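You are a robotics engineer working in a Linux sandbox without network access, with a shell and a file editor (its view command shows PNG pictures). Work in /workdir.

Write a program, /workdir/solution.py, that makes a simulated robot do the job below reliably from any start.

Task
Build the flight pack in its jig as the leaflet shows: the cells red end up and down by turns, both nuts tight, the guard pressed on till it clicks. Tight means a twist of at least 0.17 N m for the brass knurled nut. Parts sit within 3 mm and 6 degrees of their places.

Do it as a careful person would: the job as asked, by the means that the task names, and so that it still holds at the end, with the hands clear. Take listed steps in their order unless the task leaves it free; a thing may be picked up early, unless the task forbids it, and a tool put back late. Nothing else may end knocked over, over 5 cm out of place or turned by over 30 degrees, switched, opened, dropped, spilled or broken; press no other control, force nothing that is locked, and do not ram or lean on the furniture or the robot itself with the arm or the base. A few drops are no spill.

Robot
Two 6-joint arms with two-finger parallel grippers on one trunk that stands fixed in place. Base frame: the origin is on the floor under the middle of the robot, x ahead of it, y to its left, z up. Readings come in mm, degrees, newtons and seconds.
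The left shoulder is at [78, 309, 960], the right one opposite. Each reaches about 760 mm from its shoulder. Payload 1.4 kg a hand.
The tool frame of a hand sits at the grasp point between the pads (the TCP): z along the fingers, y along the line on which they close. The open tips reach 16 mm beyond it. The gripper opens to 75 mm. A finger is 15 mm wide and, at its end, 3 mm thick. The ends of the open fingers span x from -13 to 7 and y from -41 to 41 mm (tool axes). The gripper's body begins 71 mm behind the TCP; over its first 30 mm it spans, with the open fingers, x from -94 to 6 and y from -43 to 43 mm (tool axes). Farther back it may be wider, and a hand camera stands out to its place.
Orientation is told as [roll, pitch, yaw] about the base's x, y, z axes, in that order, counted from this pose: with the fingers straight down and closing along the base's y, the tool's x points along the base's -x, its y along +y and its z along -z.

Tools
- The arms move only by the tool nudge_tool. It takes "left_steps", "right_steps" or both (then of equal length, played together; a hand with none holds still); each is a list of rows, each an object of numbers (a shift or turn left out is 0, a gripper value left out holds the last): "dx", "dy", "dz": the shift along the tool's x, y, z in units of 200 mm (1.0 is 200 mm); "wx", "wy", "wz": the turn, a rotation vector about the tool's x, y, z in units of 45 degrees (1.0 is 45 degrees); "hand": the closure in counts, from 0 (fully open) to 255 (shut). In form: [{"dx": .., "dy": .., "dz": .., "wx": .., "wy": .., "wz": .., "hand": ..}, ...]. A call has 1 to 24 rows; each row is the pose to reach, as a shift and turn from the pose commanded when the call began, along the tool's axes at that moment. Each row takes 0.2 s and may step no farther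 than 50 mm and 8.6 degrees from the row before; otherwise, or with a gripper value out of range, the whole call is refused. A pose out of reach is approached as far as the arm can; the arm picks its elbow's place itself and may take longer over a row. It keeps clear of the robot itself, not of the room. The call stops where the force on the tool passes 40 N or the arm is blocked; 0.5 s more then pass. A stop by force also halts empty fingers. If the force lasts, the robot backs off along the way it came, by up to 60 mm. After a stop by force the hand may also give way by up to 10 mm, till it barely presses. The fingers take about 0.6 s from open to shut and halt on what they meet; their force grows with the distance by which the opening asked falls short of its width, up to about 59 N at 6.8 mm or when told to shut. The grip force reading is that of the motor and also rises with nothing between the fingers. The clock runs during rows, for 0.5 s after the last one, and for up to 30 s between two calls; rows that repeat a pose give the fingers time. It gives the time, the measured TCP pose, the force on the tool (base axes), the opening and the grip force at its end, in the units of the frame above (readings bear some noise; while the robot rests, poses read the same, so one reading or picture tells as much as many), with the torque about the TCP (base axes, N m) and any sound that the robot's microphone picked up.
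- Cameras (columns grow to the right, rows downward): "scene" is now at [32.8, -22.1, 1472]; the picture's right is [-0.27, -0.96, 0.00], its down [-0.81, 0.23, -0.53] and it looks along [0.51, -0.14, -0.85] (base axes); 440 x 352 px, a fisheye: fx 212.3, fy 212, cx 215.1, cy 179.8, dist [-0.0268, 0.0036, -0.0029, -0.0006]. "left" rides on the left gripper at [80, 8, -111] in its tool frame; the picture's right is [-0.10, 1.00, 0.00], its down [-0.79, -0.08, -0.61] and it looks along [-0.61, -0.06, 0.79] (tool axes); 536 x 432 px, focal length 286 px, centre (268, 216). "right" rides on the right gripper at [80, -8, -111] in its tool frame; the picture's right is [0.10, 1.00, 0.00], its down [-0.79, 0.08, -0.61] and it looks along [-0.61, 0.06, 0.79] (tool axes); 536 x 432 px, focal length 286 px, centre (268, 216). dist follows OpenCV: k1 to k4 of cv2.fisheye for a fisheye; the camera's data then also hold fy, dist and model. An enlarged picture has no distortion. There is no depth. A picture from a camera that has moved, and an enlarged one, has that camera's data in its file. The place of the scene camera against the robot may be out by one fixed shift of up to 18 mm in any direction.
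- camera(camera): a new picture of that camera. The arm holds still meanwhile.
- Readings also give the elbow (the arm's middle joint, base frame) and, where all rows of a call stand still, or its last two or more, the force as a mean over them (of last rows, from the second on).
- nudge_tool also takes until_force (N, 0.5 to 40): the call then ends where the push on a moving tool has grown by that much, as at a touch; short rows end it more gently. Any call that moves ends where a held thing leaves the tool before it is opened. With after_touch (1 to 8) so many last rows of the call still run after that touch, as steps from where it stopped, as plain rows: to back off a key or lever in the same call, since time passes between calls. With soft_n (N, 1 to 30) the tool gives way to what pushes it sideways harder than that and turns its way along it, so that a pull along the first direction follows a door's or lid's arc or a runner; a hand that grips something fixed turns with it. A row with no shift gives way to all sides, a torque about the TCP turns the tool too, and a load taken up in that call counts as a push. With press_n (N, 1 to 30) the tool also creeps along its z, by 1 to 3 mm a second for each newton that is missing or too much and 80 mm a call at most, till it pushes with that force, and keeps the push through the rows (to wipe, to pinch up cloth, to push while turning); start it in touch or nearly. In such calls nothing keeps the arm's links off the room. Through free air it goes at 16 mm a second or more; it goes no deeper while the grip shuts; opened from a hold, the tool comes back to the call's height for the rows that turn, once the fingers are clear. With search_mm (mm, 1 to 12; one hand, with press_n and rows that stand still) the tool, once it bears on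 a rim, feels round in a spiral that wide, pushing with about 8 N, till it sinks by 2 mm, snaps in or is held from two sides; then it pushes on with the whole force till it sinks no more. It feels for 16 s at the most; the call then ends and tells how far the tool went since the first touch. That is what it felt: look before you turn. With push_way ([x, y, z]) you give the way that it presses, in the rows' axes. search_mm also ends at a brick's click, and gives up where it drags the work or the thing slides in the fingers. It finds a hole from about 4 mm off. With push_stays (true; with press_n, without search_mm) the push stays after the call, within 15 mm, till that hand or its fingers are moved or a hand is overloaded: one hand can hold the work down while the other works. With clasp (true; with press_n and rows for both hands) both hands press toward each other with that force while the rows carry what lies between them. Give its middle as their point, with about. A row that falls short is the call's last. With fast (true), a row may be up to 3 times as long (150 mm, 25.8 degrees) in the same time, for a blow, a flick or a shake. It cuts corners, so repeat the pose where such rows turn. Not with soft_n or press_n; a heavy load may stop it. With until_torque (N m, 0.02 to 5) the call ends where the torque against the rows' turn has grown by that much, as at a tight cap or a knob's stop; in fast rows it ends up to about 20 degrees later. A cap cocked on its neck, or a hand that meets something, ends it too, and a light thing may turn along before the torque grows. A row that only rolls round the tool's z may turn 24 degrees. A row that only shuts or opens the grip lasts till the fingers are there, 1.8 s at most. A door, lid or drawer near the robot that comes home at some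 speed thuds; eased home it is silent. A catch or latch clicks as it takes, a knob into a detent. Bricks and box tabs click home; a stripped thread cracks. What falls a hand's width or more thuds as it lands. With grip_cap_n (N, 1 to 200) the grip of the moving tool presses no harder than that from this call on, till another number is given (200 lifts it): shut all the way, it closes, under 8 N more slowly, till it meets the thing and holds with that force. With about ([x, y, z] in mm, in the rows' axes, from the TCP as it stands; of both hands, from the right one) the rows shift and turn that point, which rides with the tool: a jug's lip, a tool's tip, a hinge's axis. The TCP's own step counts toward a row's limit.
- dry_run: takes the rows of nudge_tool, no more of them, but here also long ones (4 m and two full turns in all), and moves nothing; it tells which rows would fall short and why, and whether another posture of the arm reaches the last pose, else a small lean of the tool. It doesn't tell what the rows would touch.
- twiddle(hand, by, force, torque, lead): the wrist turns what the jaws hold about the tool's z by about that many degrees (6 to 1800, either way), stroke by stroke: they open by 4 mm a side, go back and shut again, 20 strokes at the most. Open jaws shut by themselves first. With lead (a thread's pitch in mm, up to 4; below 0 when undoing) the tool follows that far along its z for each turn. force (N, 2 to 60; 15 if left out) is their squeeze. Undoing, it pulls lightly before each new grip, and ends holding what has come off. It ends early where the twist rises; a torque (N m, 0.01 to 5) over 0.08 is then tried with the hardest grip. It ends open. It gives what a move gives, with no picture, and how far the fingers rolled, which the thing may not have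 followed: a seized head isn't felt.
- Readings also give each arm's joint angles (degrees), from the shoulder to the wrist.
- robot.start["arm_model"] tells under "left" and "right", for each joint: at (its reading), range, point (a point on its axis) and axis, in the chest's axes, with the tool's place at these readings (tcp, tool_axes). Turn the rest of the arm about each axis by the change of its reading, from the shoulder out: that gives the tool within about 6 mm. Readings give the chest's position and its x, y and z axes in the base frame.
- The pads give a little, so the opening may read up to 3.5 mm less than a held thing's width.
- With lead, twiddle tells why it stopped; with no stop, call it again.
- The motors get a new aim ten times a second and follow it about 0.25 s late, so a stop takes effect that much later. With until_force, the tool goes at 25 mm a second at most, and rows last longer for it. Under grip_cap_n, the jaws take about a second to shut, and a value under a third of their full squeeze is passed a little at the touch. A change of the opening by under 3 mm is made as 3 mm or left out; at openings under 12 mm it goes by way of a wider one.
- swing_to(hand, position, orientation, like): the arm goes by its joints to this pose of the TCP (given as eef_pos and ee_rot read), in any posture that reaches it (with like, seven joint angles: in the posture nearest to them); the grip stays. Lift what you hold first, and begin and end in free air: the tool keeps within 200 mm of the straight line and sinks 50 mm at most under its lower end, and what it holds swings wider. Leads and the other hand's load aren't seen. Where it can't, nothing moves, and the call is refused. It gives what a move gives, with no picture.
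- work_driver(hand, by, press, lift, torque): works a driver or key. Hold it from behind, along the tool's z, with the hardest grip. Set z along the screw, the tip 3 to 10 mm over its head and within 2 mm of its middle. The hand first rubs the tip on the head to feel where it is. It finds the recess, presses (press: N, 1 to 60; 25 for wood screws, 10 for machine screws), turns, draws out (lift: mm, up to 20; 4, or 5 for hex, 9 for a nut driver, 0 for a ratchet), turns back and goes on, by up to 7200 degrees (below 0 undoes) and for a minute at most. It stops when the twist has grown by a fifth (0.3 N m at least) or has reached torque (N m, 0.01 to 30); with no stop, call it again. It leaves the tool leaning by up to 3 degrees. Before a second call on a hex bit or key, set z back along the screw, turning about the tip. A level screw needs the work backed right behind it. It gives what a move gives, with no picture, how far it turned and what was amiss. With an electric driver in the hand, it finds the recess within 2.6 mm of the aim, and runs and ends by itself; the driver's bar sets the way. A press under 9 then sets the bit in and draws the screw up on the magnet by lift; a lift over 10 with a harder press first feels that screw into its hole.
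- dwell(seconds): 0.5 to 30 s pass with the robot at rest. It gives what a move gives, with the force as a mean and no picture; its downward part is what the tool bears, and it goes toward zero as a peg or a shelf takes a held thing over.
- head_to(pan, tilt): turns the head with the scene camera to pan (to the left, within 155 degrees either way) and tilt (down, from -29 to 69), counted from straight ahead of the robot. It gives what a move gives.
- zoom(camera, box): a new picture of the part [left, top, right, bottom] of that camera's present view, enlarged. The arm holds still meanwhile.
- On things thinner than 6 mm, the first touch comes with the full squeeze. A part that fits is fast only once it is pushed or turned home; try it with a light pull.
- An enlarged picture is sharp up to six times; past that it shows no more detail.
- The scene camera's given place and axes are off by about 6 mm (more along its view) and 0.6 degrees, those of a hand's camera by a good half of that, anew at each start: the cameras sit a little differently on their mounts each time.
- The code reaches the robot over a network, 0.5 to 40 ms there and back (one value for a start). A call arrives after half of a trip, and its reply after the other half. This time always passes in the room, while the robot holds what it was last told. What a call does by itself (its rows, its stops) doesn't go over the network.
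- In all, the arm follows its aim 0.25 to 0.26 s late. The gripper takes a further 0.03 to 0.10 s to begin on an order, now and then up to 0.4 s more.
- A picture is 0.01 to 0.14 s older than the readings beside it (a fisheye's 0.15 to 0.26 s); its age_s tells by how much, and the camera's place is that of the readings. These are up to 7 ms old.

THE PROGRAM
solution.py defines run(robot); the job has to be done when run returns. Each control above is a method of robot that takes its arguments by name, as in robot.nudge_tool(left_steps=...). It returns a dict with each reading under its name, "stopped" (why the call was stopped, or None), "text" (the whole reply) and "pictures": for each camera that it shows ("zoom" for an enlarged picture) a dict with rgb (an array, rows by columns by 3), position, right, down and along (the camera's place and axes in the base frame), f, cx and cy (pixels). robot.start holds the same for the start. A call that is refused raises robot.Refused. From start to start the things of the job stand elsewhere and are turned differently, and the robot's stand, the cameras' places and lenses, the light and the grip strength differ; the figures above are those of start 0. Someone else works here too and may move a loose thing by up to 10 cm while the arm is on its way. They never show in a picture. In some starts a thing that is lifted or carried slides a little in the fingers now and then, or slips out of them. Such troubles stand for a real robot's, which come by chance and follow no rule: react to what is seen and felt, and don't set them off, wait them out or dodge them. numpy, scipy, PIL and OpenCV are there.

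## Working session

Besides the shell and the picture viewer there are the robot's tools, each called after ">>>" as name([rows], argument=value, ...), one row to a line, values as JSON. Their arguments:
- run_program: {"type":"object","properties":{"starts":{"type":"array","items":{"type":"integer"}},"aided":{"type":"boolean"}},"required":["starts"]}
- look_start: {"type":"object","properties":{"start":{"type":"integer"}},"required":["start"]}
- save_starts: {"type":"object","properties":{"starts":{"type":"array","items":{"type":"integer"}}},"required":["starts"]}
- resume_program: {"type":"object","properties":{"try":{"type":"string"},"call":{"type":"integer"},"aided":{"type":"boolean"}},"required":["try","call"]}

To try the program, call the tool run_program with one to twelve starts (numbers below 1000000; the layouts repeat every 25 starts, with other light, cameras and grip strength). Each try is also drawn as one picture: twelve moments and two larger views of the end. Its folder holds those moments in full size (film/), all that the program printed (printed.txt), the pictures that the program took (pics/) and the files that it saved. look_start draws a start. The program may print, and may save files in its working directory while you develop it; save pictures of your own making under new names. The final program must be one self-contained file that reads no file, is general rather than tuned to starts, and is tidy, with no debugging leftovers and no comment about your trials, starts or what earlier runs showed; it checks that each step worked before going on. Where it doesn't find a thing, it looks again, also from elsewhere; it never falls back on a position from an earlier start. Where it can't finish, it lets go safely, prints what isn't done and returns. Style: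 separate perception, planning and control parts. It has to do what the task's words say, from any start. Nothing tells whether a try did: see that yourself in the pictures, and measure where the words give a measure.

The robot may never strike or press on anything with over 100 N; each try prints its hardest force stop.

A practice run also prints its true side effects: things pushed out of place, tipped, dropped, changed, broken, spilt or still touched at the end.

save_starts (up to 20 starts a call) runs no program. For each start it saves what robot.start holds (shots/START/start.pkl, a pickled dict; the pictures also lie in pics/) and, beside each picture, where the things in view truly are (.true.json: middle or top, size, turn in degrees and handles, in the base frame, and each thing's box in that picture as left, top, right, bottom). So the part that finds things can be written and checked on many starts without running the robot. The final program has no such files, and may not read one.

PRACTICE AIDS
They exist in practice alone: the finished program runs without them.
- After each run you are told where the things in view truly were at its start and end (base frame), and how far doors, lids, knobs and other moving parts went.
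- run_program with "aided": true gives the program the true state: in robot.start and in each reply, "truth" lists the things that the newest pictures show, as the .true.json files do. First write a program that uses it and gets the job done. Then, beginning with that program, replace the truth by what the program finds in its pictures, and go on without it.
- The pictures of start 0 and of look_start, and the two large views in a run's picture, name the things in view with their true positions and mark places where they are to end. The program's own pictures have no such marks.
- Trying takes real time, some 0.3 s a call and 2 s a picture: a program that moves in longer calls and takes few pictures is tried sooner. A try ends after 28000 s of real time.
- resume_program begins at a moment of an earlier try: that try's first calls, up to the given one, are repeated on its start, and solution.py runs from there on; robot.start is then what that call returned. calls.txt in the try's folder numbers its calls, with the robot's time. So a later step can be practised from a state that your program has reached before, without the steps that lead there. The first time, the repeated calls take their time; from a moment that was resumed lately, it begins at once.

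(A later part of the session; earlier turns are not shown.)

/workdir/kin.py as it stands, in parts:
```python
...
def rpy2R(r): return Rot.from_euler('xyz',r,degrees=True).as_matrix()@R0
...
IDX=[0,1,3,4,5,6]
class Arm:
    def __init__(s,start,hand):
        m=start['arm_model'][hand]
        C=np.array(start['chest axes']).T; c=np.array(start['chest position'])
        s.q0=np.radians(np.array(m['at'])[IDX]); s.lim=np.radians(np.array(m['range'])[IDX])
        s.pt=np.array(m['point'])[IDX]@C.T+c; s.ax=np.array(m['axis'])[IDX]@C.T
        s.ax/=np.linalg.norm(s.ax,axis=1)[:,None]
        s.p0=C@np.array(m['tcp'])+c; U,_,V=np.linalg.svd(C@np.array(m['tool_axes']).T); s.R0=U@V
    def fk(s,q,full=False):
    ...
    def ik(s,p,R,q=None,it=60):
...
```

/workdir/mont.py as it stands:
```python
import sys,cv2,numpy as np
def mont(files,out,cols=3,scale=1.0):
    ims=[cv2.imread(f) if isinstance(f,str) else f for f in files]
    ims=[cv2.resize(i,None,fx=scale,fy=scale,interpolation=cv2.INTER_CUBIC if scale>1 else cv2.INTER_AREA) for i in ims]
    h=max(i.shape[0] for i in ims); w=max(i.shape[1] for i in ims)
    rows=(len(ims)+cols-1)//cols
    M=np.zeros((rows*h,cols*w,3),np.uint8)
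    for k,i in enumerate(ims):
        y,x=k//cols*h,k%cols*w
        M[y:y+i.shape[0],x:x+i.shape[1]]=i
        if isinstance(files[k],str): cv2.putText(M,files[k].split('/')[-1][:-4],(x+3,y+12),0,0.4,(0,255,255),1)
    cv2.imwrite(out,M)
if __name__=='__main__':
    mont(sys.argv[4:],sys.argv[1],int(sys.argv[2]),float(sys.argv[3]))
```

>>> run_program(starts=[0,1,2,3,4,5,6,7,8,9])

```text
start 0: the program ran to its end; ended at 4 s after 7 calls; force stops 0; side effects: none; picture: runs/006_start0/film.png
truly, at the start (base frame, mm): cell shell middle [411.0, -316.0, 786.0], turned 96.0 degrees; lithium cell middle [513.0, 129.0, 776.0], turned -90.0 degrees; lithium cell middle [513.0, 181.0, 776.0], turned -90.0 degrees; lithium cell middle [569.0, 77.0, 776.0], turned -90.0 degrees; lithium cell middle [569.0, 181.0, 776.0], turned -90.0 degrees; lithium cell middle [513.0, 77.0, 776.0], turned -90.0 degrees; lithium cell middle [569.0, 129.0, 776.0], turned -90.0 degrees; orange spacer frame middle [402.0, -46.0, 745.0], turned -87.0 degrees; green contact board middle [487.0, -206.0, 750.0], turned 141.0 degrees; blue pack cover middle [651.0, -376.0, 745.0], turned 93.0 degrees; brass knurled nut middle [447.0, 56.0, 746.0], turned -110.0 degrees; brass knurled nut middle [448.0, 130.0, 746.0], turned -80.0 degrees; red connector guard middle [413.0, 94.0, 747.0], turned 115.0 degrees
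truly, at the end (base frame, mm): cell shell middle [411.0, -316.0, 786.0], turned 96.0 degrees; lithium cell middle [513.0, 129.0, 776.0], turned -90.0 degrees; lithium cell middle [513.0, 181.0, 776.0], turned -90.0 degrees; lithium cell middle [569.0, 77.0, 776.0], turned -90.0 degrees; lithium cell middle [513.0, 77.0, 776.0], turned -90.0 degrees; lithium cell middle [569.0, 129.0, 776.0], turned -90.0 degrees; orange spacer frame middle [402.0, -46.0, 745.0], turned -87.0 degrees; green contact board middle [487.0, -206.0, 750.0], turned 141.0 degrees; blue pack cover middle [651.0, -376.0, 745.0], turned 93.0 degrees; brass knurled nut middle [447.0, 56.0, 746.0], turned -110.0 degrees; brass knurled nut middle [448.0, 130.0, 746.0], turned -80.0 degrees; red connector guard middle [413.0, 94.0, 747.0], turned 115.0 degrees

start 1: the program ran to its end; ended at 4 s after 7 calls; force stops 0; side effects: none; picture: runs/006_start1/film.png
truly, at the start (base frame, mm): cell shell middle [388.0, -329.0, 786.0], turned -90.0 degrees; lithium cell middle [478.0, 164.0, 776.0], turned -90.0 degrees; lithium cell middle [478.0, 216.0, 776.0], turned -90.0 degrees; lithium cell middle [534.0, 113.0, 776.0], turned -90.0 degrees; lithium cell middle [534.0, 216.0, 776.0], turned -90.0 degrees; lithium cell middle [478.0, 112.0, 776.0], turned -90.0 degrees; orange spacer frame middle [456.0, -311.0, 745.0], turned -90.0 degrees; green contact board middle [623.0, -288.0, 750.0], turned -31.0 degrees; blue pack cover middle [398.0, -81.0, 745.0], turned -68.0 degrees; brass knurled nut middle [428.0, 72.0, 746.0], turned 86.0 degrees; brass knurled nut middle [413.0, 194.0, 746.0], turned -107.0 degrees; red connector guard middle [446.0, 288.0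, 747.0], turned -82.0 degrees
truly, at the end (base frame, mm): cell shell middle [388.0, -329.0, 786.0], turned -90.0 degrees; lithium cell middle [478.0, 164.0, 776.0], turned -90.0 degrees; lithium cell middle [478.0, 216.0, 776.0], turned -90.0 degrees; lithium cell middle [534.0, 113.0, 776.0], turned -90.0 degrees; lithium cell middle [478.0, 112.0, 776.0], turned -90.0 degrees; orange spacer frame middle [456.0, -311.0, 745.0], turned -90.0 degrees; green contact board middle [623.0, -288.0, 750.0], turned -31.0 degrees; blue pack cover middle [398.0, -81.0, 745.0], turned -68.0 degrees; brass knurled nut middle [428.0, 72.0, 746.0], turned 86.0 degrees; brass knurled nut middle [413.0, 194.0, 746.0], turned -107.0 degrees

start 2: the program ran to its end; ended at 4 s after 7 calls; force stops 0; side effects: none; picture: runs/006_start2/film.png
truly, at the start (base frame, mm): cell shell middle [438.0, -232.0, 786.0], turned -96.0 degrees; lithium cell middle [513.0, 271.0, 776.0], turned -90.0 degrees; lithium cell middle [513.0, 323.0, 776.0], turned -90.0 degrees; lithium cell middle [569.0, 219.0, 776.0], turned -90.0 degrees; lithium cell middle [569.0, 323.0, 776.0], turned -90.0 degrees; lithium cell middle [513.0, 219.0, 776.0], turned -90.0 degrees; lithium cell middle [569.0, 271.0, 776.0], turned -90.0 degrees; orange spacer frame middle [489.0, -83.0, 745.0], turned -80.0 degrees; green contact board middle [640.0, -257.0, 760.0], turned -86.0 degrees; blue pack cover middle [628.0, -198.0, 745.0], turned -86.0 degrees; brass knurled nut middle [514.0, 117.0, 746.0], turned -71.0 degrees; brass knurled nut middle [449.0, 272.0, 746.0], turned -89.0 degrees; red connector guard middle [408.0, 227.0, 747.0], turned -143.0 degrees
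truly, at the end (base frame, mm): cell shell middle [438.0, -232.0, 786.0], turned -96.0 degrees; lithium cell middle [513.0, 271.0, 776.0], turned -90.0 degrees; lithium cell middle [513.0, 323.0, 776.0], turned -90.0 degrees; lithium cell middle [569.0, 219.0, 776.0], turned -90.0 degrees; lithium cell middle [513.0, 219.0, 776.0], turned -90.0 degrees; lithium cell middle [569.0, 271.0, 776.0], turned -90.0 degrees; orange spacer frame middle [489.0, -83.0, 745.0], turned -80.0 degrees; green contact board middle [640.0, -257.0, 760.0], turned -86.0 degrees; blue pack cover middle [628.0, -198.0, 745.0], turned -86.0 degrees; brass knurled nut middle [449.0, 272.0, 746.0], turned -89.0 degrees; red connector guard middle [408.0, 227.0, 747.0], turned -143.0 degrees

start 3: the program ran to its end; ended at 4 s after 7 calls; force stops 0; side effects: none; picture: runs/006_start3/film.png
truly, at the start (base frame, mm): cell shell middle [425.0, -314.0, 786.0], turned -88.0 degrees; lithium cell middle [513.0, 200.0, 776.0], turned -90.0 degrees; lithium cell middle [513.0, 252.0, 776.0], turned -90.0 degrees; lithium cell middle [569.0, 148.0, 776.0], turned -90.0 degrees; lithium cell middle [569.0, 252.0, 776.0], turned -90.0 degrees; lithium cell middle [513.0, 148.0, 776.0], turned -90.0 degrees; lithium cell middle [569.0, 200.0, 776.0], turned -90.0 degrees; orange spacer frame middle [491.0, -242.0, 745.0], turned -92.0 degrees; green contact board middle [429.0, -66.0, 750.0], turned 109.0 degrees; blue pack cover middle [679.0, -331.0, 745.0], turned -90.0 degrees; brass knurled nut middle [464.0, 68.0, 746.0], turned -56.0 degrees; brass knurled nut middle [452.0, 262.0, 746.0], turned 100.0 degrees; red connector guard middle [505.0, 340.0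, 747.0], turned 55.0 degrees
truly, at the end (base frame, mm): cell shell middle [425.0, -314.0, 786.0], turned -88.0 degrees; lithium cell middle [513.0, 200.0, 776.0], turned -90.0 degrees; lithium cell middle [513.0, 252.0, 776.0], turned -90.0 degrees; lithium cell middle [569.0, 148.0, 776.0], turned -90.0 degrees; lithium cell middle [569.0, 252.0, 776.0], turned -90.0 degrees; lithium cell middle [513.0, 148.0, 776.0], turned -90.0 degrees; lithium cell middle [569.0, 200.0, 776.0], turned -90.0 degrees; orange spacer frame middle [491.0, -242.0, 745.0], turned -92.0 degrees; green contact board middle [429.0, -66.0, 750.0], turned 109.0 degrees; blue pack cover middle [679.0, -331.0, 745.0], turned -90.0 degrees; brass knurled nut middle [452.0, 262.0, 746.0], turned 100.0 degrees; red connector guard middle [505.0, 340.0, 747.0], turned 55.0 degrees

start 4: the program ran to its end; ended at 4 s after 7 calls; force stops 0; side effects: none; picture: runs/006_start4/film.png
truly, at the start (base frame, mm): cell shell middle [407.0, 2.0, 786.0], turned -111.0 degrees; lithium cell middle [478.0, 376.0, 776.0], turned -90.0 degrees; lithium cell middle [478.0, 428.0, 776.0], turned -90.0 degrees; lithium cell middle [534.0, 324.0, 776.0], turned -90.0 degrees; lithium cell middle [534.0, 428.0, 776.0], turned -90.0 degrees; lithium cell middle [478.0, 324.0, 776.0], turned -90.0 degrees; lithium cell middle [534.0, 376.0, 776.0], turned -90.0 degrees; orange spacer frame middle [456.0, -99.0, 745.0], turned -90.0 degrees; green contact board middle [629.0, -110.0, 750.0], turned 97.0 degrees; blue pack cover middle [561.0, -153.0, 745.0], turned -109.0 degrees; brass knurled nut middle [451.0, 258.0, 746.0], turned -135.0 degrees; brass knurled nut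 middle [389.0, 353.0, 746.0], turned -113.0 degrees; red connector guard middle [409.0, 451.0, 747.0], turned -115.0 degrees
truly, at the end (base frame, mm): cell shell middle [407.0, 2.0, 786.0], turned -111.0 degrees; lithium cell middle [478.0, 376.0, 776.0], turned -90.0 degrees; lithium cell middle [478.0, 428.0, 776.0], turned -90.0 degrees; lithium cell middle [534.0, 324.0, 776.0], turned -90.0 degrees; lithium cell middle [534.0, 428.0, 776.0], turned -90.0 degrees; lithium cell middle [478.0, 324.0, 776.0], turned -90.0 degrees; lithium cell middle [534.0, 376.0, 776.0], turned -90.0 degrees; orange spacer frame middle [456.0, -99.0, 745.0], turned -90.0 degrees; green contact board middle [629.0, -110.0, 750.0], turned 97.0 degrees; blue pack cover middle [561.0, -153.0, 745.0], turned -109.0 degrees; brass knurled nut middle [451.0, 258.0, 746.0], turned -135.0 degrees; brass knurled nut middle [389.0, 353.0, 746.0], turned -113.0 degrees; red connector guard middle [409.0, 451.0, 747.0], turned -115.0 degrees

start 5: the program ran to its end; ended at 4 s after 7 calls; force stops 0; side effects: none; picture: runs/006_start5/film.png
truly, at the start (base frame, mm): cell shell middle [425.0, 49.0, 786.0], turned 79.0 degrees; lithium cell middle [478.0, 235.0, 776.0], turned -90.0 degrees; lithium cell middle [478.0, 287.0, 776.0], turned -90.0 degrees; lithium cell middle [534.0, 287.0, 776.0], turned -90.0 degrees; lithium cell middle [478.0, 183.0, 776.0], turned -90.0 degrees; lithium cell middle [534.0, 235.0, 776.0], turned -90.0 degrees; orange spacer frame middle [452.0, -350.0, 745.0], turned 157.0 degrees; green contact board middle [414.0, -175.0, 750.0], turned -68.0 degrees; blue pack cover middle [611.0, -328.0, 745.0], turned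 109.0 degrees; brass knurled nut middle [393.0, 222.0, 746.0], turned -125.0 degrees; brass knurled nut middle [435.0, 261.0, 746.0], turned 171.0 degrees; red connector guard middle [523.0, 360.0, 747.0], turned -166.0 degrees
truly, at the end (base frame, mm): cell shell middle [425.0, 49.0, 786.0], turned 79.0 degrees; lithium cell middle [478.0, 235.0, 776.0], turned -90.0 degrees; lithium cell middle [478.0, 287.0, 776.0], turned -90.0 degrees; lithium cell middle [534.0, 287.0, 776.0], turned -90.0 degrees; orange spacer frame middle [452.0, -350.0, 745.0], turned 157.0 degrees; green contact board middle [414.0, -175.0, 750.0], turned -68.0 degrees; blue pack cover middle [611.0, -328.0, 745.0], turned 109.0 degrees; brass knurled nut middle [393.0, 222.0, 746.0], turned -125.0 degrees; red connector guard middle [523.0, 360.0, 747.0], turned -166.0 degrees

start 6: the program ran to its end; ended at 3 s after 7 calls; force stops 0; side effects: none; picture: runs/006_start6/film.png
truly, at the start (base frame, mm): cell shell middle [394.0, -183.0, 786.0], turned -94.0 degrees; lithium cell middle [478.0, 235.0, 776.0], turned -90.0 degrees; lithium cell middle [478.0, 287.0, 776.0], turned -90.0 degrees; lithium cell middle [534.0, 183.0, 776.0], turned -90.0 degrees; lithium cell middle [534.0, 287.0, 776.0], turned -90.0 degrees; lithium cell middle [478.0, 183.0, 776.0], turned -90.0 degrees; lithium cell middle [534.0, 235.0, 776.0], turned -90.0 degrees; orange spacer frame middle [456.0, -240.0, 745.0], turned -90.0 degrees; green contact board middle [592.0, -270.0, 760.0], turned -67.0 degrees; blue pack cover middle [579.0, -227.0, 745.0], turned -77.0 degrees; red connector guard middle [407.0, 302.0, 747.0], turned 74.0 degrees
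truly, at the end (base frame, mm): cell shell middle [394.0, -183.0, 786.0], turned -94.0 degrees; lithium cell middle [478.0, 235.0, 776.0], turned -90.0 degrees; lithium cell middle [478.0, 287.0, 776.0], turned -90.0 degrees; lithium cell middle [534.0, 183.0, 776.0], turned -90.0 degrees; lithium cell middle [534.0, 287.0, 776.0], turned -90.0 degrees; lithium cell middle [478.0, 183.0, 776.0], turned -90.0 degrees; lithium cell middle [534.0, 235.0, 776.0], turned -90.0 degrees; orange spacer frame middle [456.0, -240.0, 745.0], turned -90.0 degrees; green contact board middle [592.0, -270.0, 760.0], turned -67.0 degrees; blue pack cover middle [579.0, -227.0, 745.0], turned -77.0 degrees; red connector guard middle [407.0, 302.0, 747.0], turned 74.0 degrees

start 7: the program ran to its end; ended at 4 s after 7 calls; force stops 0; side effects: none; picture: runs/006_start7/film.png
truly, at the start (base frame, mm): cell shell middle [450.0, -88.0, 786.0], turned -125.0 degrees; lithium cell middle [513.0, 271.0, 776.0], turned -90.0 degrees; lithium cell middle [513.0, 323.0, 776.0], turned -90.0 degrees; lithium cell middle [569.0, 219.0, 776.0], turned -90.0 degrees; lithium cell middle [569.0, 323.0, 776.0], turned -90.0 degrees; lithium cell middle [513.0, 219.0, 776.0], turned -90.0 degrees; lithium cell middle [569.0, 271.0, 776.0], turned -90.0 degrees; orange spacer frame middle [493.0, -216.0, 745.0], turned -90.0 degrees; green contact board middle [565.0, -261.0, 764.0], turned 34.0 degrees; blue pack cover middle [667.0, -289.0, 745.0], turned -160.0 degrees; brass knurled nut middle [419.0, 110.0, 746.0], turned -137.0 degrees; brass knurled nut middle [484.0, 158.0, 746.0], turned -119.0 degrees; red connector guard middle [592.0, 383.0,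 747.0], turned -167.0 degrees
truly, at the end (base frame, mm): cell shell middle [450.0, -88.0, 786.0], turned -125.0 degrees; lithium cell middle [513.0, 271.0, 776.0], turned -90.0 degrees; lithium cell middle [513.0, 323.0, 776.0], turned -90.0 degrees; lithium cell middle [569.0, 219.0, 776.0], turned -90.0 degrees; lithium cell middle [569.0, 323.0, 776.0], turned -90.0 degrees; lithium cell middle [513.0, 219.0, 776.0], turned -90.0 degrees; lithium cell middle [569.0, 271.0, 776.0], turned -90.0 degrees; orange spacer frame middle [493.0, -216.0, 745.0], turned -90.0 degrees; green contact board middle [565.0, -261.0, 764.0], turned 34.0 degrees; blue pack cover middle [667.0, -289.0, 745.0], turned -160.0 degrees; brass knurled nut middle [419.0, 110.0, 746.0], turned -137.0 degrees; brass knurled nut middle [484.0, 158.0, 746.0], turned -119.0 degrees

start 8: the program ran to its end; ended at 4 s after 7 calls; force stops 0; side effects: none; picture: runs/006_start8/film.png
truly, at the start (base frame, mm): cell shell middle [414.0, -160.0, 786.0], turned -80.0 degrees; lithium cell middle [478.0, 376.0, 776.0], turned -90.0 degrees; lithium cell middle [478.0, 428.0, 776.0], turned -90.0 degrees; lithium cell middle [534.0, 324.0, 776.0], turned -90.0 degrees; lithium cell middle [534.0, 428.0, 776.0], turned -90.0 degrees; lithium cell middle [478.0, 324.0, 776.0], turned -90.0 degrees; lithium cell middle [534.0, 376.0, 776.0], turned -90.0 degrees; orange spacer frame middle [457.0, -19.0, 745.0], turned -90.0 degrees; green contact board middle [419.0, 66.0, 758.0], turned 147.0 degrees; blue pack cover middle [633.0, -166.0, 745.0], turned 23.0 degrees; brass knurled nut middle [442.0, 181.0, 746.0], turned 58.0 degrees; brass knurled nut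 middle [429.0, 250.0, 746.0], turned -98.0 degrees
truly, at the end (base frame, mm): cell shell middle [414.0, -160.0, 786.0], turned -80.0 degrees; lithium cell middle [478.0, 376.0, 776.0], turned -90.0 degrees; lithium cell middle [478.0, 428.0, 776.0], turned -90.0 degrees; lithium cell middle [534.0, 324.0, 776.0], turned -90.0 degrees; lithium cell middle [534.0, 428.0, 776.0], turned -90.0 degrees; lithium cell middle [478.0, 324.0, 776.0], turned -90.0 degrees; lithium cell middle [534.0, 376.0, 776.0], turned -90.0 degrees; orange spacer frame middle [457.0, -19.0, 745.0], turned -90.0 degrees; green contact board middle [419.0, 66.0, 758.0], turned 147.0 degrees; blue pack cover middle [633.0, -166.0, 745.0], turned 23.0 degrees; brass knurled nut middle [442.0, 181.0, 746.0], turned 58.0 degrees; brass knurled nut middle [429.0, 250.0, 746.0], turned -98.0 degrees

start 9: the program ran to its end; ended at 4 s after 7 calls; force stops 0; side effects: none; picture: runs/006_start9/film.png
truly, at the start (base frame, mm): cell shell middle [416.0, -71.0, 786.0], turned -87.0 degrees; lithium cell middle [478.0, 306.0, 776.0], turned -90.0 degrees; lithium cell middle [478.0, 358.0, 776.0], turned -90.0 degrees; lithium cell middle [534.0, 254.0, 776.0], turned -90.0 degrees; lithium cell middle [534.0, 358.0, 776.0], turned -90.0 degrees; lithium cell middle [478.0, 254.0, 776.0], turned -90.0 degrees; lithium cell middle [534.0, 306.0, 776.0], turned -90.0 degrees; orange spacer frame middle [456.0, -169.0, 745.0], turned -90.0 degrees; green contact board middle [624.0, -196.0, 758.0], turned -43.0 degrees; blue pack cover middle [637.0, -169.0, 745.0], turned -63.0 degrees; brass knurled nut middle [430.0, 170.0, 746.0], turned -82.0 degrees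; brass knurled nut middle [388.0, 266.0, 746.0], turned -73.0 degrees; red connector guard middle [528.0, 452.0, 747.0], turned 47.0 degrees
truly, at the end (base frame, mm): cell shell middle [416.0, -71.0, 786.0], turned -87.0 degrees; lithium cell middle [478.0, 306.0, 776.0], turned -90.0 degrees; lithium cell middle [478.0, 358.0, 776.0], turned -90.0 degrees; lithium cell middle [534.0, 254.0, 776.0], turned -90.0 degrees; lithium cell middle [534.0, 358.0, 776.0], turned -90.0 degrees; lithium cell middle [478.0, 254.0, 776.0], turned -90.0 degrees; lithium cell middle [534.0, 306.0, 776.0], turned -90.0 degrees; orange spacer frame middle [456.0, -169.0, 745.0], turned -90.0 degrees; green contact board middle [624.0, -196.0, 758.0], turned -43.0 degrees; blue pack cover middle [637.0, -169.0, 745.0], turned -63.0 degrees; brass knurled nut middle [388.0, 266.0, 746.0], turned -73.0 degrees; red connector guard middle [528.0, 452.0, 747.0], turned 47.0 degrees
```

```bash
cd /workdir; for s in 0 1 2 3 9; do stat -c '%y' runs/006_start$s/survey.pkl; done; cat > ortho.py <<'EOF'
import numpy as np, cv2, pickle, sys
from mont import mont
def ortho(pics,z=745,x0=300,x1=780,y0=-520,y1=520,res=1.0):
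    xs=np.arange(x1,x0,-res); ys=np.arange(y1,y0,-res)
    X,Y=np.meshgrid(xs,ys,indexing='ij'); P=np.stack([X,Y,np.full_like(X,z)],-1)
    out=np.zeros(X.shape+(3,),np.uint8); best=np.zeros(X.shape)
    for p in pics:
        d=P-p['position']; zz=d@p['along']
        u=(p['cx']+p['f']*(d@p['right'])/zz-0.5).astype(np.float32); v=(p['cy']+p['f']*(d@p['down'])/zz-0.5).astype(np.float32)
        h,w=p['rgb'].shape[:2]
        m=np.minimum(np.minimum(u,w-1-u),np.minimum(v,h-1-v))
        im=cv2.remap(p['rgb'],u,v,cv2.INTER_LINEAR)
        k=m>best; out[k]=im[k]; best[k]=m[k]
    return out
if __name__=='__main__':
    ims=[]
    for d in sys.argv[1:]:
        o=ortho(pickle.load(open(d+'/survey.pkl','rb'))[1:],res=1.1,x0=320,x1=740)[:,:,::-1].copy()
        cv2.putText(o,d,(5,15),0,0.5,(0,255,255),1); ims.append(o)
    mont(ims,'/tmp/m.png',2)
EOF
python3 ortho.py runs/006_start?
```

```text
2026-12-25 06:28:26.544967374 +0000
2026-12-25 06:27:39.848713507 +0000
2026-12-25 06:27:37.389274044 +0000
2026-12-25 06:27:38.416876922 +0000
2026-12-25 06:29:09.464983005 +0000
```

View /tmp/m.png

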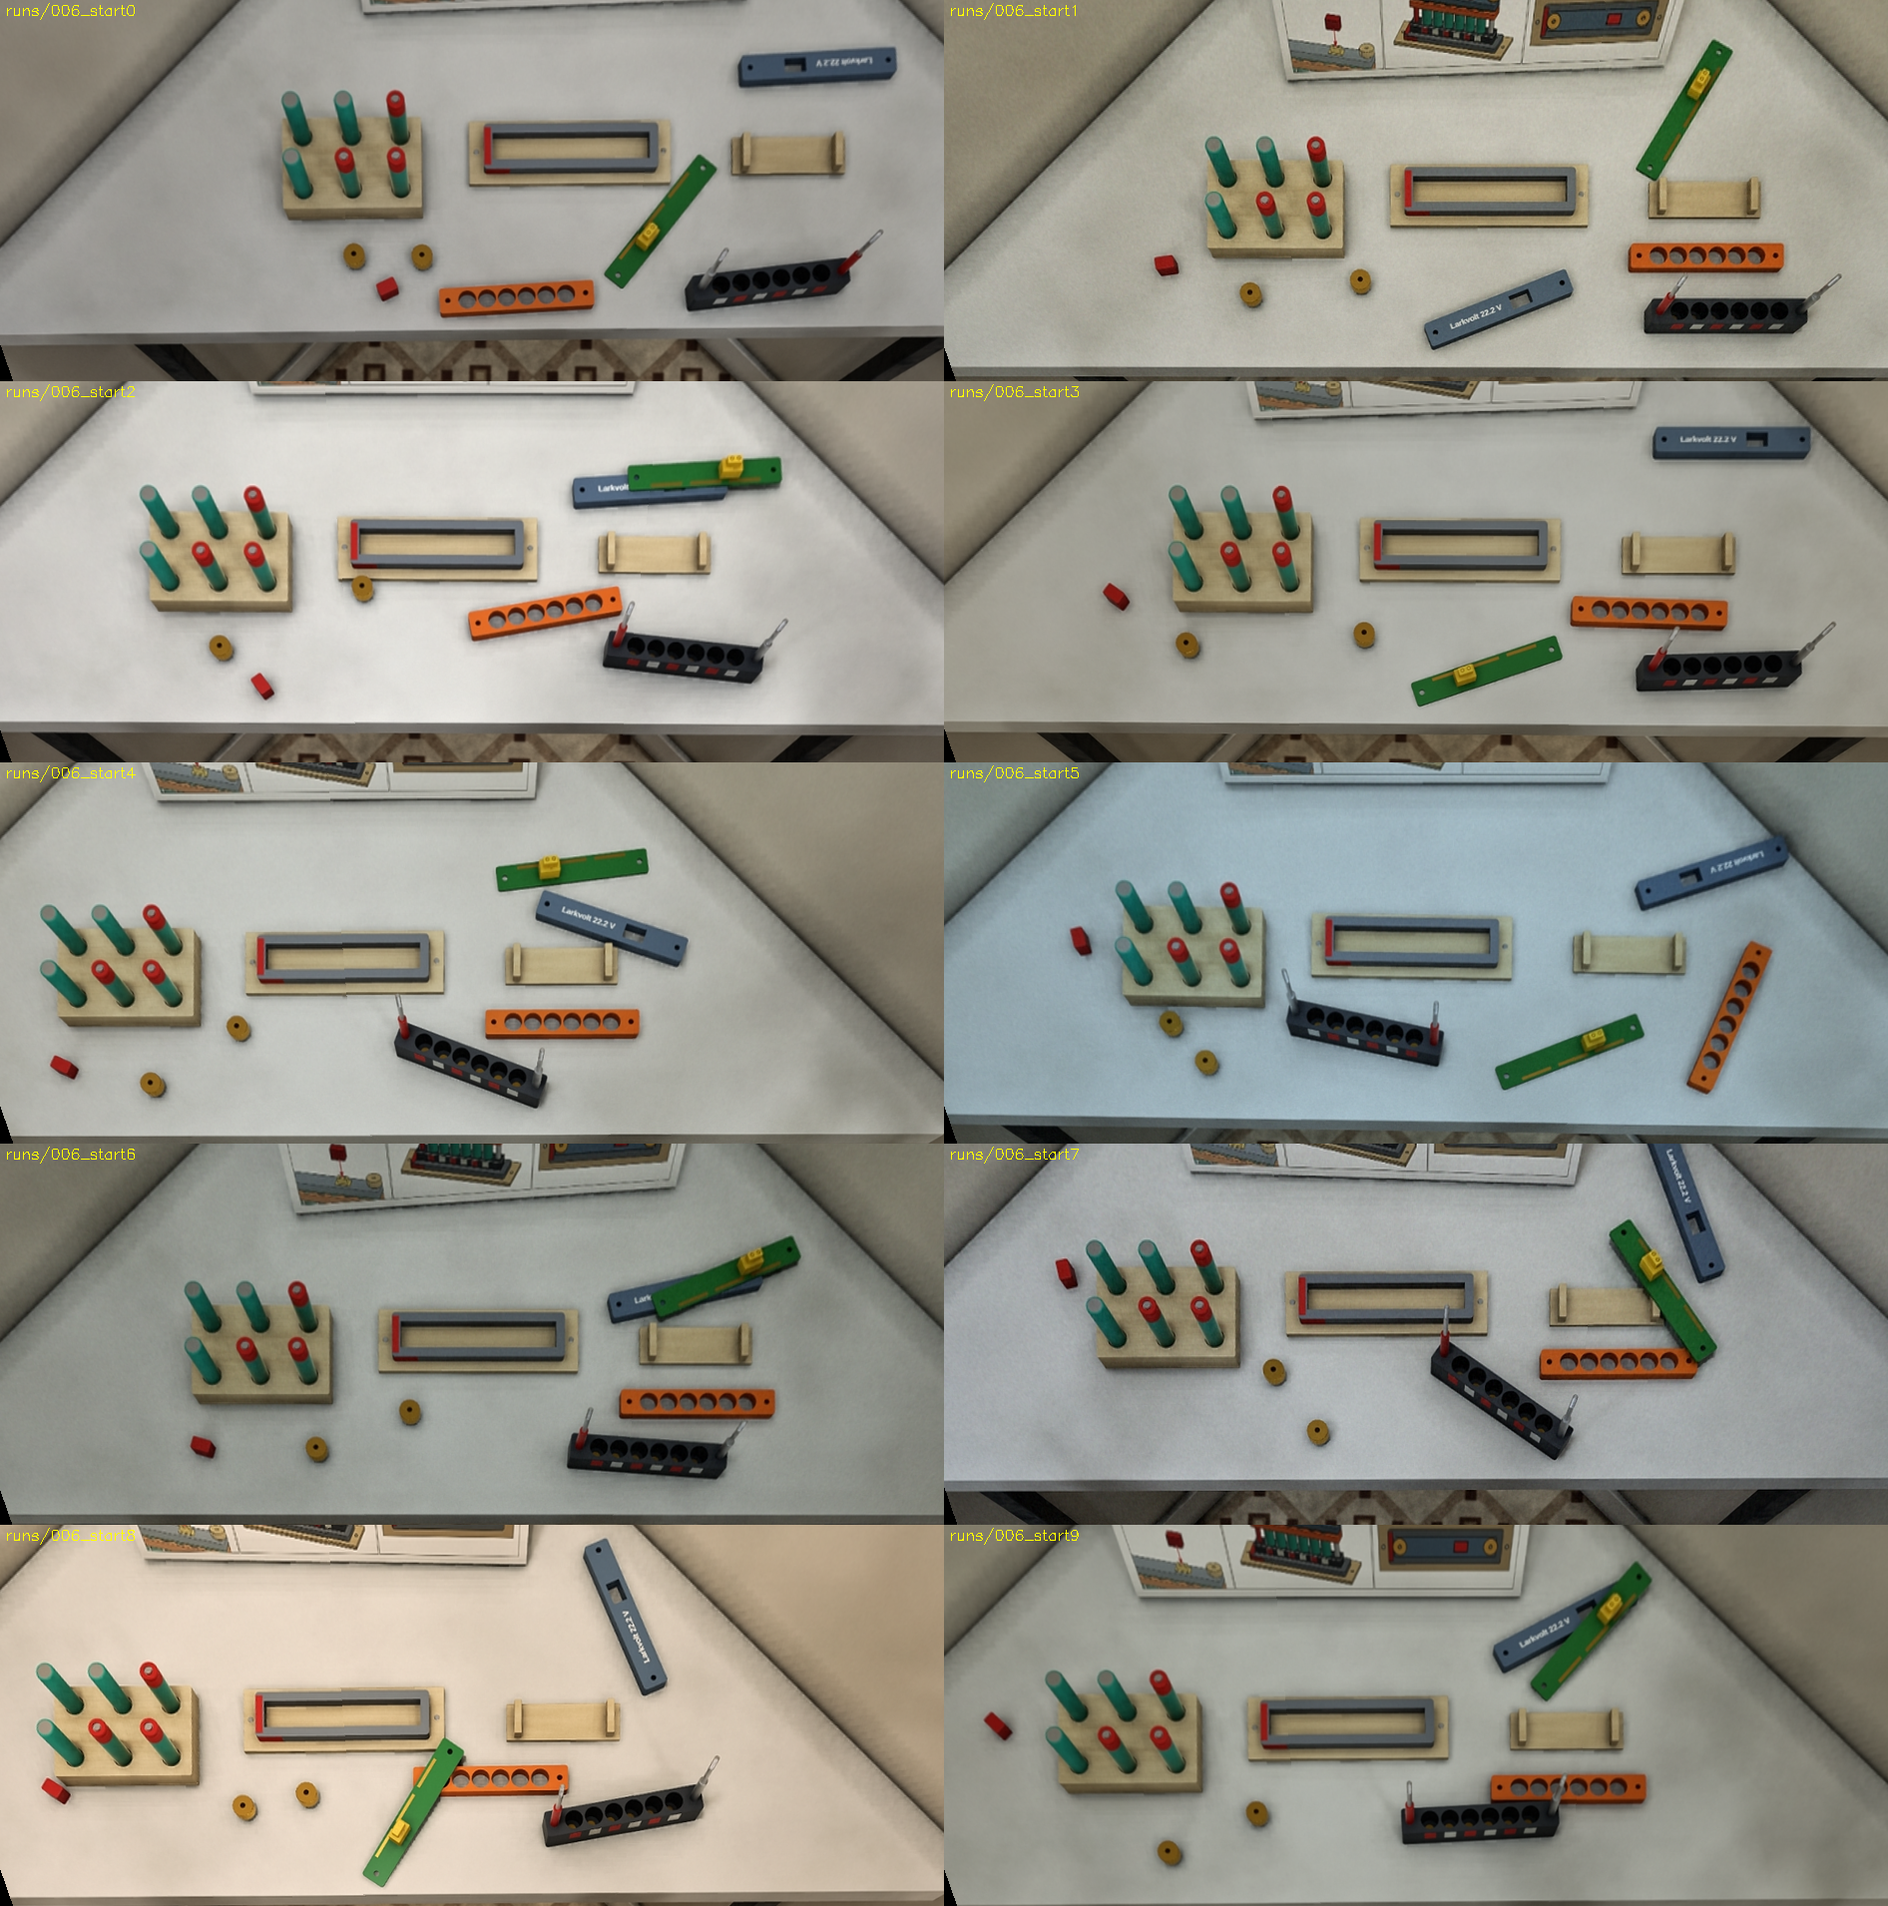

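```bash
cd /workdir
cat > dev.py <<'EOF'
import numpy as np, pickle, cv2
from kin import *
class Log:
    def __init__(s,robot): s.r=robot; s.log=[]; s.start=robot.start; s.Refused=robot.Refused
    def __getattr__(s,n):
        def f(**k):
            r=getattr(s.r,n)(**k); s.log.append((n,k,r)); return r
        return f
    def save(s): pickle.dump((s.start,s.log),open('log.pkl','wb'))
class H:
    def __init__(s,robot,hand):
        s.r=robot; s.h=hand; s.arm=Arm(robot.start,hand); s.last=robot.start
        s.p,s.R=s.read()
    def read(s): return np.array(s.last[s.h+'_eef_pos']),rpy2R(s.last[s.h+'_ee_rot'])
    def q(s):
        q=np.radians(np.array(s.last[s.h+'_joint angles'])[IDX]); return s.arm.ik(*s.read(),q)[0]
    def swing(s,p,rpy):
        s.last=s.r.swing_to(hand=s.h,position=[float(v) for v in p],orientation=[float(v) for v in rpy]); s.p=np.array(p,float); s.R=rpy2R(rpy)
    def rows(s,poses,grip=None,**k):
        rows=[]
        for p,R in poses:
            d=s.R.T@(p-s.p)/200; w=np.degrees(Rot.from_matrix(s.R.T@R).as_rotvec())/45
            rows.append(dict(zip(('dx','dy','dz','wx','wy','wz'),map(float,np.r_[d,w]))))
            if grip is not None: rows[-1]['hand']=grip
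        s.last=s.r.nudge_tool(**{s.h+'_steps':rows},**k); s.p,s.R=np.array(poses[-1][0],float),poses[-1][1]
        return s.last
    def go(s,p,R=None,step=30,hold=0,**k):
        R=s.R if R is None else R; p=np.array(p,float)
        w=Rot.from_matrix(s.R.T@R).as_rotvec()
        n=int(max(np.linalg.norm(p-s.p)/step,np.degrees(np.linalg.norm(w))/8,0))+1
        P=[(s.p+(p-s.p)*i/n,s.R@Rot.from_rotvec(w*i/n).as_matrix()) for i in range(1,n+1)]
        P+=[P[-1]]*hold
        for i in range(0,len(P),24): s.rows(P[i:i+24],**k)
        return s.last
    def goq(s,q,**k): return s.go(*s.arm.fk(q),**k)
def proj(p,X):
    d=np.array(X)-p['position']; z=d@p['along']
    return np.array([p['cx']+p['f']*(d@p['right'])/z,p['cy']+p['f']*(d@p['down'])/z])
EOF
cat > solution.py <<'EOF'
import sys; sys.path.insert(0,'/workdir')
from dev import *
np.set_printoptions(precision=2,suppress=True,linewidth=200)
def run(robot):
    robot=Log(robot)
    h=H(robot,'right')
    h.swing([480,-150,900],[0,-15,20])
    qc=h.arm.ik(h.p,h.R)[0]
    print('q',np.degrees(qc),'err',np.degrees(h.q()-qc), 'qread',np.degrees(h.q())-np.array(h.last['right_joint angles'])[IDX])
    r=h.goq(qc); print(r['text']); print(r['pictures'].keys())
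    print('err',np.degrees(h.q()-qc))
    for d in [3,2.5,2,1.5,1,0.5,0,-0.5,-1,-1.5,-2,-2.5,-3,-3,-2,-1,0,0.2,0.4,0.6,0.8,1.0]:
        r=h.goq(qc+np.radians(d))
        print(d,r['time_s'],np.degrees(h.q()-qc),r['right_contact_force'],r['right_ft_torque'],r['stopped'])
    r=robot.dwell(seconds=5); h.last=r
    print(np.degrees(h.q()-qc))
    print(robot.dry_run(right_steps=[dict(dx=-1.0)])['text'])
    robot.save()
EOF
```

```text
(no output)
```

>>> run_program(starts=[0])

```text
start 0: the program ran to its end; ended at 24 s after 26 calls; force stops 0; side effects: none; picture: runs/007_start0/film.png
truly, at the start (base frame, mm): cell shell middle [411.0, -316.0, 786.0], turned 96.0 degrees; lithium cell middle [513.0, 129.0, 776.0], turned -90.0 degrees; lithium cell middle [513.0, 181.0, 776.0], turned -90.0 degrees; lithium cell middle [569.0, 77.0, 776.0], turned -90.0 degrees; lithium cell middle [569.0, 181.0, 776.0], turned -90.0 degrees; lithium cell middle [513.0, 77.0, 776.0], turned -90.0 degrees; lithium cell middle [569.0, 129.0, 776.0], turned -90.0 degrees; orange spacer frame middle [402.0, -46.0, 745.0], turned -87.0 degrees; green contact board middle [487.0, -206.0, 750.0], turned 141.0 degrees; blue pack cover middle [651.0, -376.0, 745.0], turned 93.0 degrees; brass knurled nut middle [447.0, 56.0, 746.0], turned -110.0 degrees; brass knurled nut middle [448.0, 130.0, 746.0], turned -80.0 degrees; red connector guard middle [413.0, 94.0, 747.0], turned 115.0 degrees
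truly, at the end (base frame, mm): cell shell middle [411.0, -316.0, 786.0], turned 96.0 degrees; lithium cell middle [513.0, 129.0, 776.0], turned -90.0 degrees; lithium cell middle [513.0, 181.0, 776.0], turned -90.0 degrees; lithium cell middle [569.0, 77.0, 776.0], turned -90.0 degrees; lithium cell middle [569.0, 181.0, 776.0], turned -90.0 degrees; lithium cell middle [513.0, 77.0, 776.0], turned -90.0 degrees; lithium cell middle [569.0, 129.0, 776.0], turned -90.0 degrees; orange spacer frame middle [402.0, -46.0, 745.0], turned -87.0 degrees; green contact board middle [487.0, -206.0, 750.0], turned 141.0 degrees; blue pack cover middle [651.0, -376.0, 745.0], turned 93.0 degrees; brass knurled nut middle [447.0, 56.0, 746.0], turned -110.0 degrees; brass knurled nut middle [448.0, 130.0, 746.0], turned -80.0 degrees; red connector guard middle [413.0, 94.0, 747.0], turned 115.0 degrees; flight pack leaflet middle [788.0, -90.0, 885.0], turned -88.0 degrees
th: 75.1
right_grasp_force: 0.0
right_joint angles: [19.8, 36.3, 0.0, 74.9, 55.4, 89.6, 0.2]
right_elbow: [225.9, -239.9, 1173.0]
right joints allow a turn about the tool's z of: [120.0, -120.0]
chest position: [0.1, 0.0, 959.9]
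chest axes: [[1.0, 0.0, 0.0], [0.0, 1.0, 0.0], [0.0, 0.0, 1.0]]
head pan, tilt: [-15.7, 57.8]
dict_keys([])
err [ 0.08  0.14  0.61  0.85 -0.36  0.56]
3 2.7 [2.81 2.12 2.39 2.25 1.97 2.28] [-0.3, 0.1, 0.1] [0.02, -0.04, 0.04] None
2.5 3.4 [2.55 2.2  2.28 2.61 2.41 2.62] [-2.2, -1.2, -0.4] [0.01, -0.02, 0.03] None
2 4.3 [2.46 2.22 2.07 2.59 2.3  2.52] [-2.3, -0.7, -0.7] [0.01, 0.02, -0.03] None
1.5 5.3 [1.86 2.15 2.11 1.89 2.15 2.03] [-1.0, 0.0, -1.0] [0.0, -0.04, -0.01] None
1 6.0 [1.51 2.09 1.85 1.58 1.87 1.39] [-0.8, -0.1, -1.7] [0.0, -0.01, 0.02] None
0.5 6.8 [0.95 1.98 1.34 1.2  1.44 1.13] [-0.5, 1.3, -1.1] [-0.01, -0.01, -0.04] None
0 7.5 [0.39 1.84 0.77 0.69 0.72 0.48] [-0.1, 0.7, -1.1] [-0.04, 0.04, 0.01] None
-0.5 8.2 [-0.21  1.33  0.27  0.3   0.09 -0.11] [1.1, -0.5, -0.8] [0.01, 0.01, -0.01] None
-1 8.9 [-0.56  0.4  -0.15 -0.45 -0.25 -0.54] [0.2, -0.2, -0.9] [-0.06, 0.01, -0.02] None
-1.5 9.6 [-0.98  0.05 -0.55 -1.09 -0.63 -0.74] [0.5, 0.3, -1.0] [-0.02, 0.02, -0.05] None
-2 10.3 [-1.64 -0.21 -1.03 -1.23 -1.15 -1.37] [0.1, 0.6, -0.5] [-0.01, 0.06, -0.04] None
-2.5 11.0 [-1.97 -0.84 -1.55 -1.86 -1.48 -1.86] [0.0, 0.1, -0.7] [-0.05, 0.01, -0.04] None
-3 11.8 [-2.67 -1.6  -1.52 -2.7  -2.28 -2.48] [0.1, 0.4, -1.7] [0.01, 0.04, -0.03] None
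-3 12.5 [-2.69 -1.63 -1.53 -2.74 -2.43 -2.6 ] [-1.0, 0.6, -1.6] [-0.05, 0.02, -0.02] None
-2 13.2 [-2.36 -1.58 -1.56 -2.67 -2.28 -2.48] [-0.1, -0.6, -0.5] [0.0, -0.05, -0.02] None
-1 13.9 [-1.32 -1.54 -1.49 -2.02 -1.82 -1.61] [0.3, 0.3, 1.6] [-0.02, -0.04, 0.03] None
0 14.6 [-0.33 -1.38 -0.56 -0.94 -0.84 -0.69] [0.4, 0.6, 1.4] [-0.01, 0.01, 0.03] None
0.2 15.3 [-0.17 -1.3   0.03 -0.63 -0.32 -0.36] [0.0, -0.1, 1.6] [0.05, -0.04, 0.07] None
0.4 16.1 [ 0.01 -1.26  0.43 -0.67 -0.28  0.11] [0.0, -0.5, 0.2] [0.03, 0.01, 0.03] None
0.6 16.9 [ 0.11 -0.91  0.53 -0.42 -0.2   0.01] [-0.6, 0.3, 1.3] [0.0, -0.01, 0.02] None
0.8 17.6 [ 0.53 -0.57  0.59  0.08  0.24  0.51] [-1.3, 0.2, 0.8] [0.0, -0.01, 0.01] None
1.0 18.3 [ 0.51 -0.53  0.73  0.3   0.26  0.59] [0.1, -1.1, 1.2] [0.04, 0.01, 0.0] None
[ 0.57 -0.49  0.85  0.34  0.25  0.55]
right hand would fall short: row 1 (row 1: the arm can't take that pose from this posture; short by 125.0 mm and 0.0 degrees; no clear posture reaches the last pose from here)
```

```bash
cd /workdir; head -30 runs/007_start0/printed.txt | cut -c1-200; python3 - <<'EOF'
import pickle,numpy as np
s,log=pickle.load(open('runs/007_start0/log.pkl','rb'))
for n,k,r in log[:-1]:
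    print(n,r['time_s'],r['right_eef_pos'],r['right_ee_rot'],[r['right_joint angles'][i] for i in (0,1,3,4,5,6)], r['left_eef_pos'])
print(log[-2][2]['text'][-700:])
print(log[-1][2].keys())
EOF
```

```text
q [19.63 36.12 74.38 54.5  89.91 -0.33] err [ 0.14  0.09  1.28  2.3  -0.32  2.29] qread [-0.03 -0.08  0.16 -0.1  -0.01  0.05]
time_s: 1.8
left_eef_pos: [283.9, 430.0, 955.2]
left_ee_rot: [0.0, 1.2, 0.7]
left_contact_force: [1.4, 0.2, -0.1]
left_mean force: [0.16, -0.02, -0.25]
left_ft_torque: [0.01, -0.02, -0.01]
left_width: 75.1
left_grasp_force: 0.1
left_joint angles: [-25.7, 6.8, 0.0, 103.2, 71.0, 90.5, -25.0]
left_elbow: [106.0, 322.1, 1221.9]
right_eef_pos: [473.0, -150.3, 895.9]
right_ee_rot: [0.5, -13.4, 19.5]
right_contact_force: [-0.8, -1.1, -1.5]
right_mean force: [-1.78, -0.51, -0.4]
right_ft_torque: [0.01, 0.03, 0.0]
right_width: 75.1
right_grasp_force: 0.0
right_joint angles: [19.8, 36.3, 0.0, 74.9, 55.4, 89.6, 0.2]
right_elbow: [225.9, -239.9, 1173.0]
right joints allow a turn about the tool's z of: [120.0, -120.0]
chest position: [0.1, 0.0, 959.9]
chest axes: [[1.0, 0.0, 0.0], [0.0, 1.0, 0.0], [0.0, 0.0, 1.0]]
head pan, tilt: [-15.7, 57.8]
dict_keys([])
err [ 0.08  0.14  0.61  0.85 -0.36  0.56]
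3 2.7 [2.81 2.12 2.39 2.25 1.97 2.28] [-0.3, 0.1, 0.1] [0.02, -0.04, 0.04] None
2.5 3.4 [2.55 2.2  2.28 2.61 2.41 2.62] [-2.2, -1.2, -0.4] [0.01, -0.02, 0.03] None
2 4.3 [2.46 2.22 2.07 2.59 2.3  2.52] [-2.3, -0.7, -0.7] [0.01, 0.02, -0.03] None
1.5 5.3 [1.86 2.15 2.11 1.89 2.15 2.03] [-1.0, 0.0, -1.0] [0.0, -0.04, -0.01] None
swing_to 1.1 [463.6, -151.9, 893.0] [0.8, -11.3, 17.8] [19.8, 36.3, 75.5, 56.9, 89.6, 1.9] [283.9, 430.0, 955.2]
nudge_tool 1.8 [473.0, -150.3, 895.9] [0.5, -13.4, 19.5] [19.8, 36.3, 74.9, 55.4, 89.6, 0.2] [283.9, 430.0, 955.2]
nudge_tool 2.7 [451.4, -142.5, 873.9] [-1.6, -8.3, 20.5] [22.4, 38.3, 76.7, 56.8, 91.9, 2.0] [283.9, 430.0, 955.2]
nudge_tool 3.4 [451.5, -145.6, 873.9] [-2.0, -8.0, 19.9] [22.2, 38.3, 76.7, 57.0, 92.3, 2.2] [283.9, 430.0, 955.2]
nudge_tool 4.3 [452.7, -145.6, 874.6] [-1.9, -8.2, 19.9] [22.1, 38.3, 76.5, 57.0, 92.2, 2.2] [283.9, 430.0, 955.2]
nudge_tool 5.3 [456.9, -148.6, 874.8] [-1.8, -8.9, 19.8] [21.5, 38.3, 76.5, 56.3, 92.0, 1.7] [283.9, 430.0, 955.2]
nudge_tool 6.0 [460.2, -149.7, 876.3] [-1.6, -9.5, 20.1] [21.1, 38.2, 76.3, 56.0, 91.7, 1.0] [283.9, 430.0, 955.2]
nudge_tool 6.8 [465.4, -151.1, 879.3] [-1.2, -10.5, 19.8] [20.6, 38.2, 75.6, 55.8, 91.3, 0.7] [283.9, 430.0, 955.2]
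nudge_tool 7.5 [471.2, -151.8, 882.8] [-0.6, -11.7, 19.9] [20.1, 38.0, 75.1, 55.2, 90.6, 0.1] [283.9, 430.0, 955.2]
nudge_tool 8.2 [476.8, -153.2, 888.8] [-0.1, -13.1, 19.9] [19.5, 37.5, 74.6, 54.8, 90.0, -0.4] [283.9, 430.0, 955.2]
nudge_tool 8.9 [483.4, -153.1, 897.9] [0.1, -15.2, 20.0] [19.1, 36.6, 74.2, 54.0, 89.6, -0.9] [283.9, 430.0, 955.2]
nudge_tool 9.6 [488.9, -153.7, 902.7] [0.4, -16.6, 19.8] [18.7, 36.2, 73.8, 53.5, 89.2, -1.1] [283.9, 430.0, 955.2]
nudge_tool 10.3 [493.2, -156.7, 907.1] [0.7, -17.5, 19.8] [18.0, 36.0, 73.3, 53.2, 88.7, -1.7] [283.9, 430.0, 955.2]
nudge_tool 11.0 [499.2, -157.0, 914.9] [0.8, -19.3, 20.0] [17.7, 35.3, 72.8, 52.6, 88.4, -2.2] [283.9, 430.0, 955.2]
nudge_tool 11.8 [504.1, -159.4, 921.2] [1.3, -20.9, 20.0] [17.0, 34.6, 72.8, 51.8, 87.6, -2.8] [283.9, 430.0, 955.2]
nudge_tool 12.5 [504.3, -159.2, 921.6] [1.4, -21.0, 20.1] [17.0, 34.5, 72.8, 51.8, 87.5, -2.9] [283.9, 430.0, 955.2]
nudge_tool 13.2 [503.4, -157.0, 921.3] [1.3, -20.9, 20.3] [17.3, 34.6, 72.8, 51.9, 87.6, -2.8] [283.9, 430.0, 955.2]
nudge_tool 13.9 [498.0, -150.6, 920.1] [1.2, -20.1, 20.4] [18.3, 34.6, 72.8, 52.5, 88.1, -1.9] [283.9, 430.0, 955.2]
nudge_tool 14.6 [487.7, -148.0, 913.5] [0.6, -17.9, 20.4] [19.3, 34.8, 73.8, 53.6, 89.1, -1.0] [283.9, 430.0, 955.2]
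nudge_tool 15.3 [483.8, -149.4, 909.8] [0.2, -16.9, 20.2] [19.5, 34.8, 74.4, 53.8, 89.6, -0.7] [283.9, 430.0, 955.2]
nudge_tool 16.1 [481.6, -148.4, 907.6] [0.3, -16.5, 19.9] [19.7, 34.9, 74.8, 53.8, 89.6, -0.3] [283.9, 430.0, 955.2]
nudge_tool 16.9 [479.7, -148.6, 904.4] [0.2, -15.8, 20.1] [19.8, 35.3, 74.8, 54.1, 89.7, -0.3] [283.9, 430.0, 955.2]
nudge_tool 17.6 [476.3, -147.3, 901.4] [-0.1, -14.9, 20.0] [20.2, 35.6, 74.9, 54.6, 90.1, 0.2] [283.9, 430.0, 955.2]
nudge_tool 18.3 [474.8, -148.0, 900.4] [-0.1, -14.5, 19.9] [20.2, 35.6, 75.0, 54.9, 90.2, 0.2] [283.9, 430.0, 955.2]
dwell 23.8 [473.9, -147.8, 899.5] [-0.1, -14.3, 20.0] [20.2, 35.8, 75.1, 54.9, 90.2, 0.3] [283.9, 430.0, 955.2]

left_contact_force: [-0.1, 0.7, -0.4]
left_mean force: [0.1, 0.01, -0.01]
left_ft_torque: [0.0, -0.03, -0.05]
left_width: 75.1
left_grasp_force: 0.1
left_joint angles: [-25.7, 6.8, 0.0, 103.2, 71.0, 90.5, -25.0]
left_elbow: [106.0, 322.1, 1221.9]
right_eef_pos: [473.9, -147.8, 899.5]
right_ee_rot: [-0.1, -14.3, 20.0]
right_contact_force: [-1.0, -0.5, 0.0]
right_mean force: [-0.5, -0.56, 0.69]
right_ft_torque: [0.04, -0.03, 0.06]
right_width: 75.1
right_grasp_force: 0.0
right_joint angles: [20.2, 35.8, 0.0, 75.1, 54.9, 90.2, 0.3]
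right_elbow: [224.0, -240.0, 1173.9]
chest position: [0.1, 0.0, 959.9]
chest axes: [[1.0, 0.0, 0.0], [0.0, 1.0, 0.0], [0.0, 0.0, 1.0]]
head pan, tilt: [-15.7, 57.8]
dict_keys(['stopped', 'text', 'right hand would fall short', 'pictures'])
```

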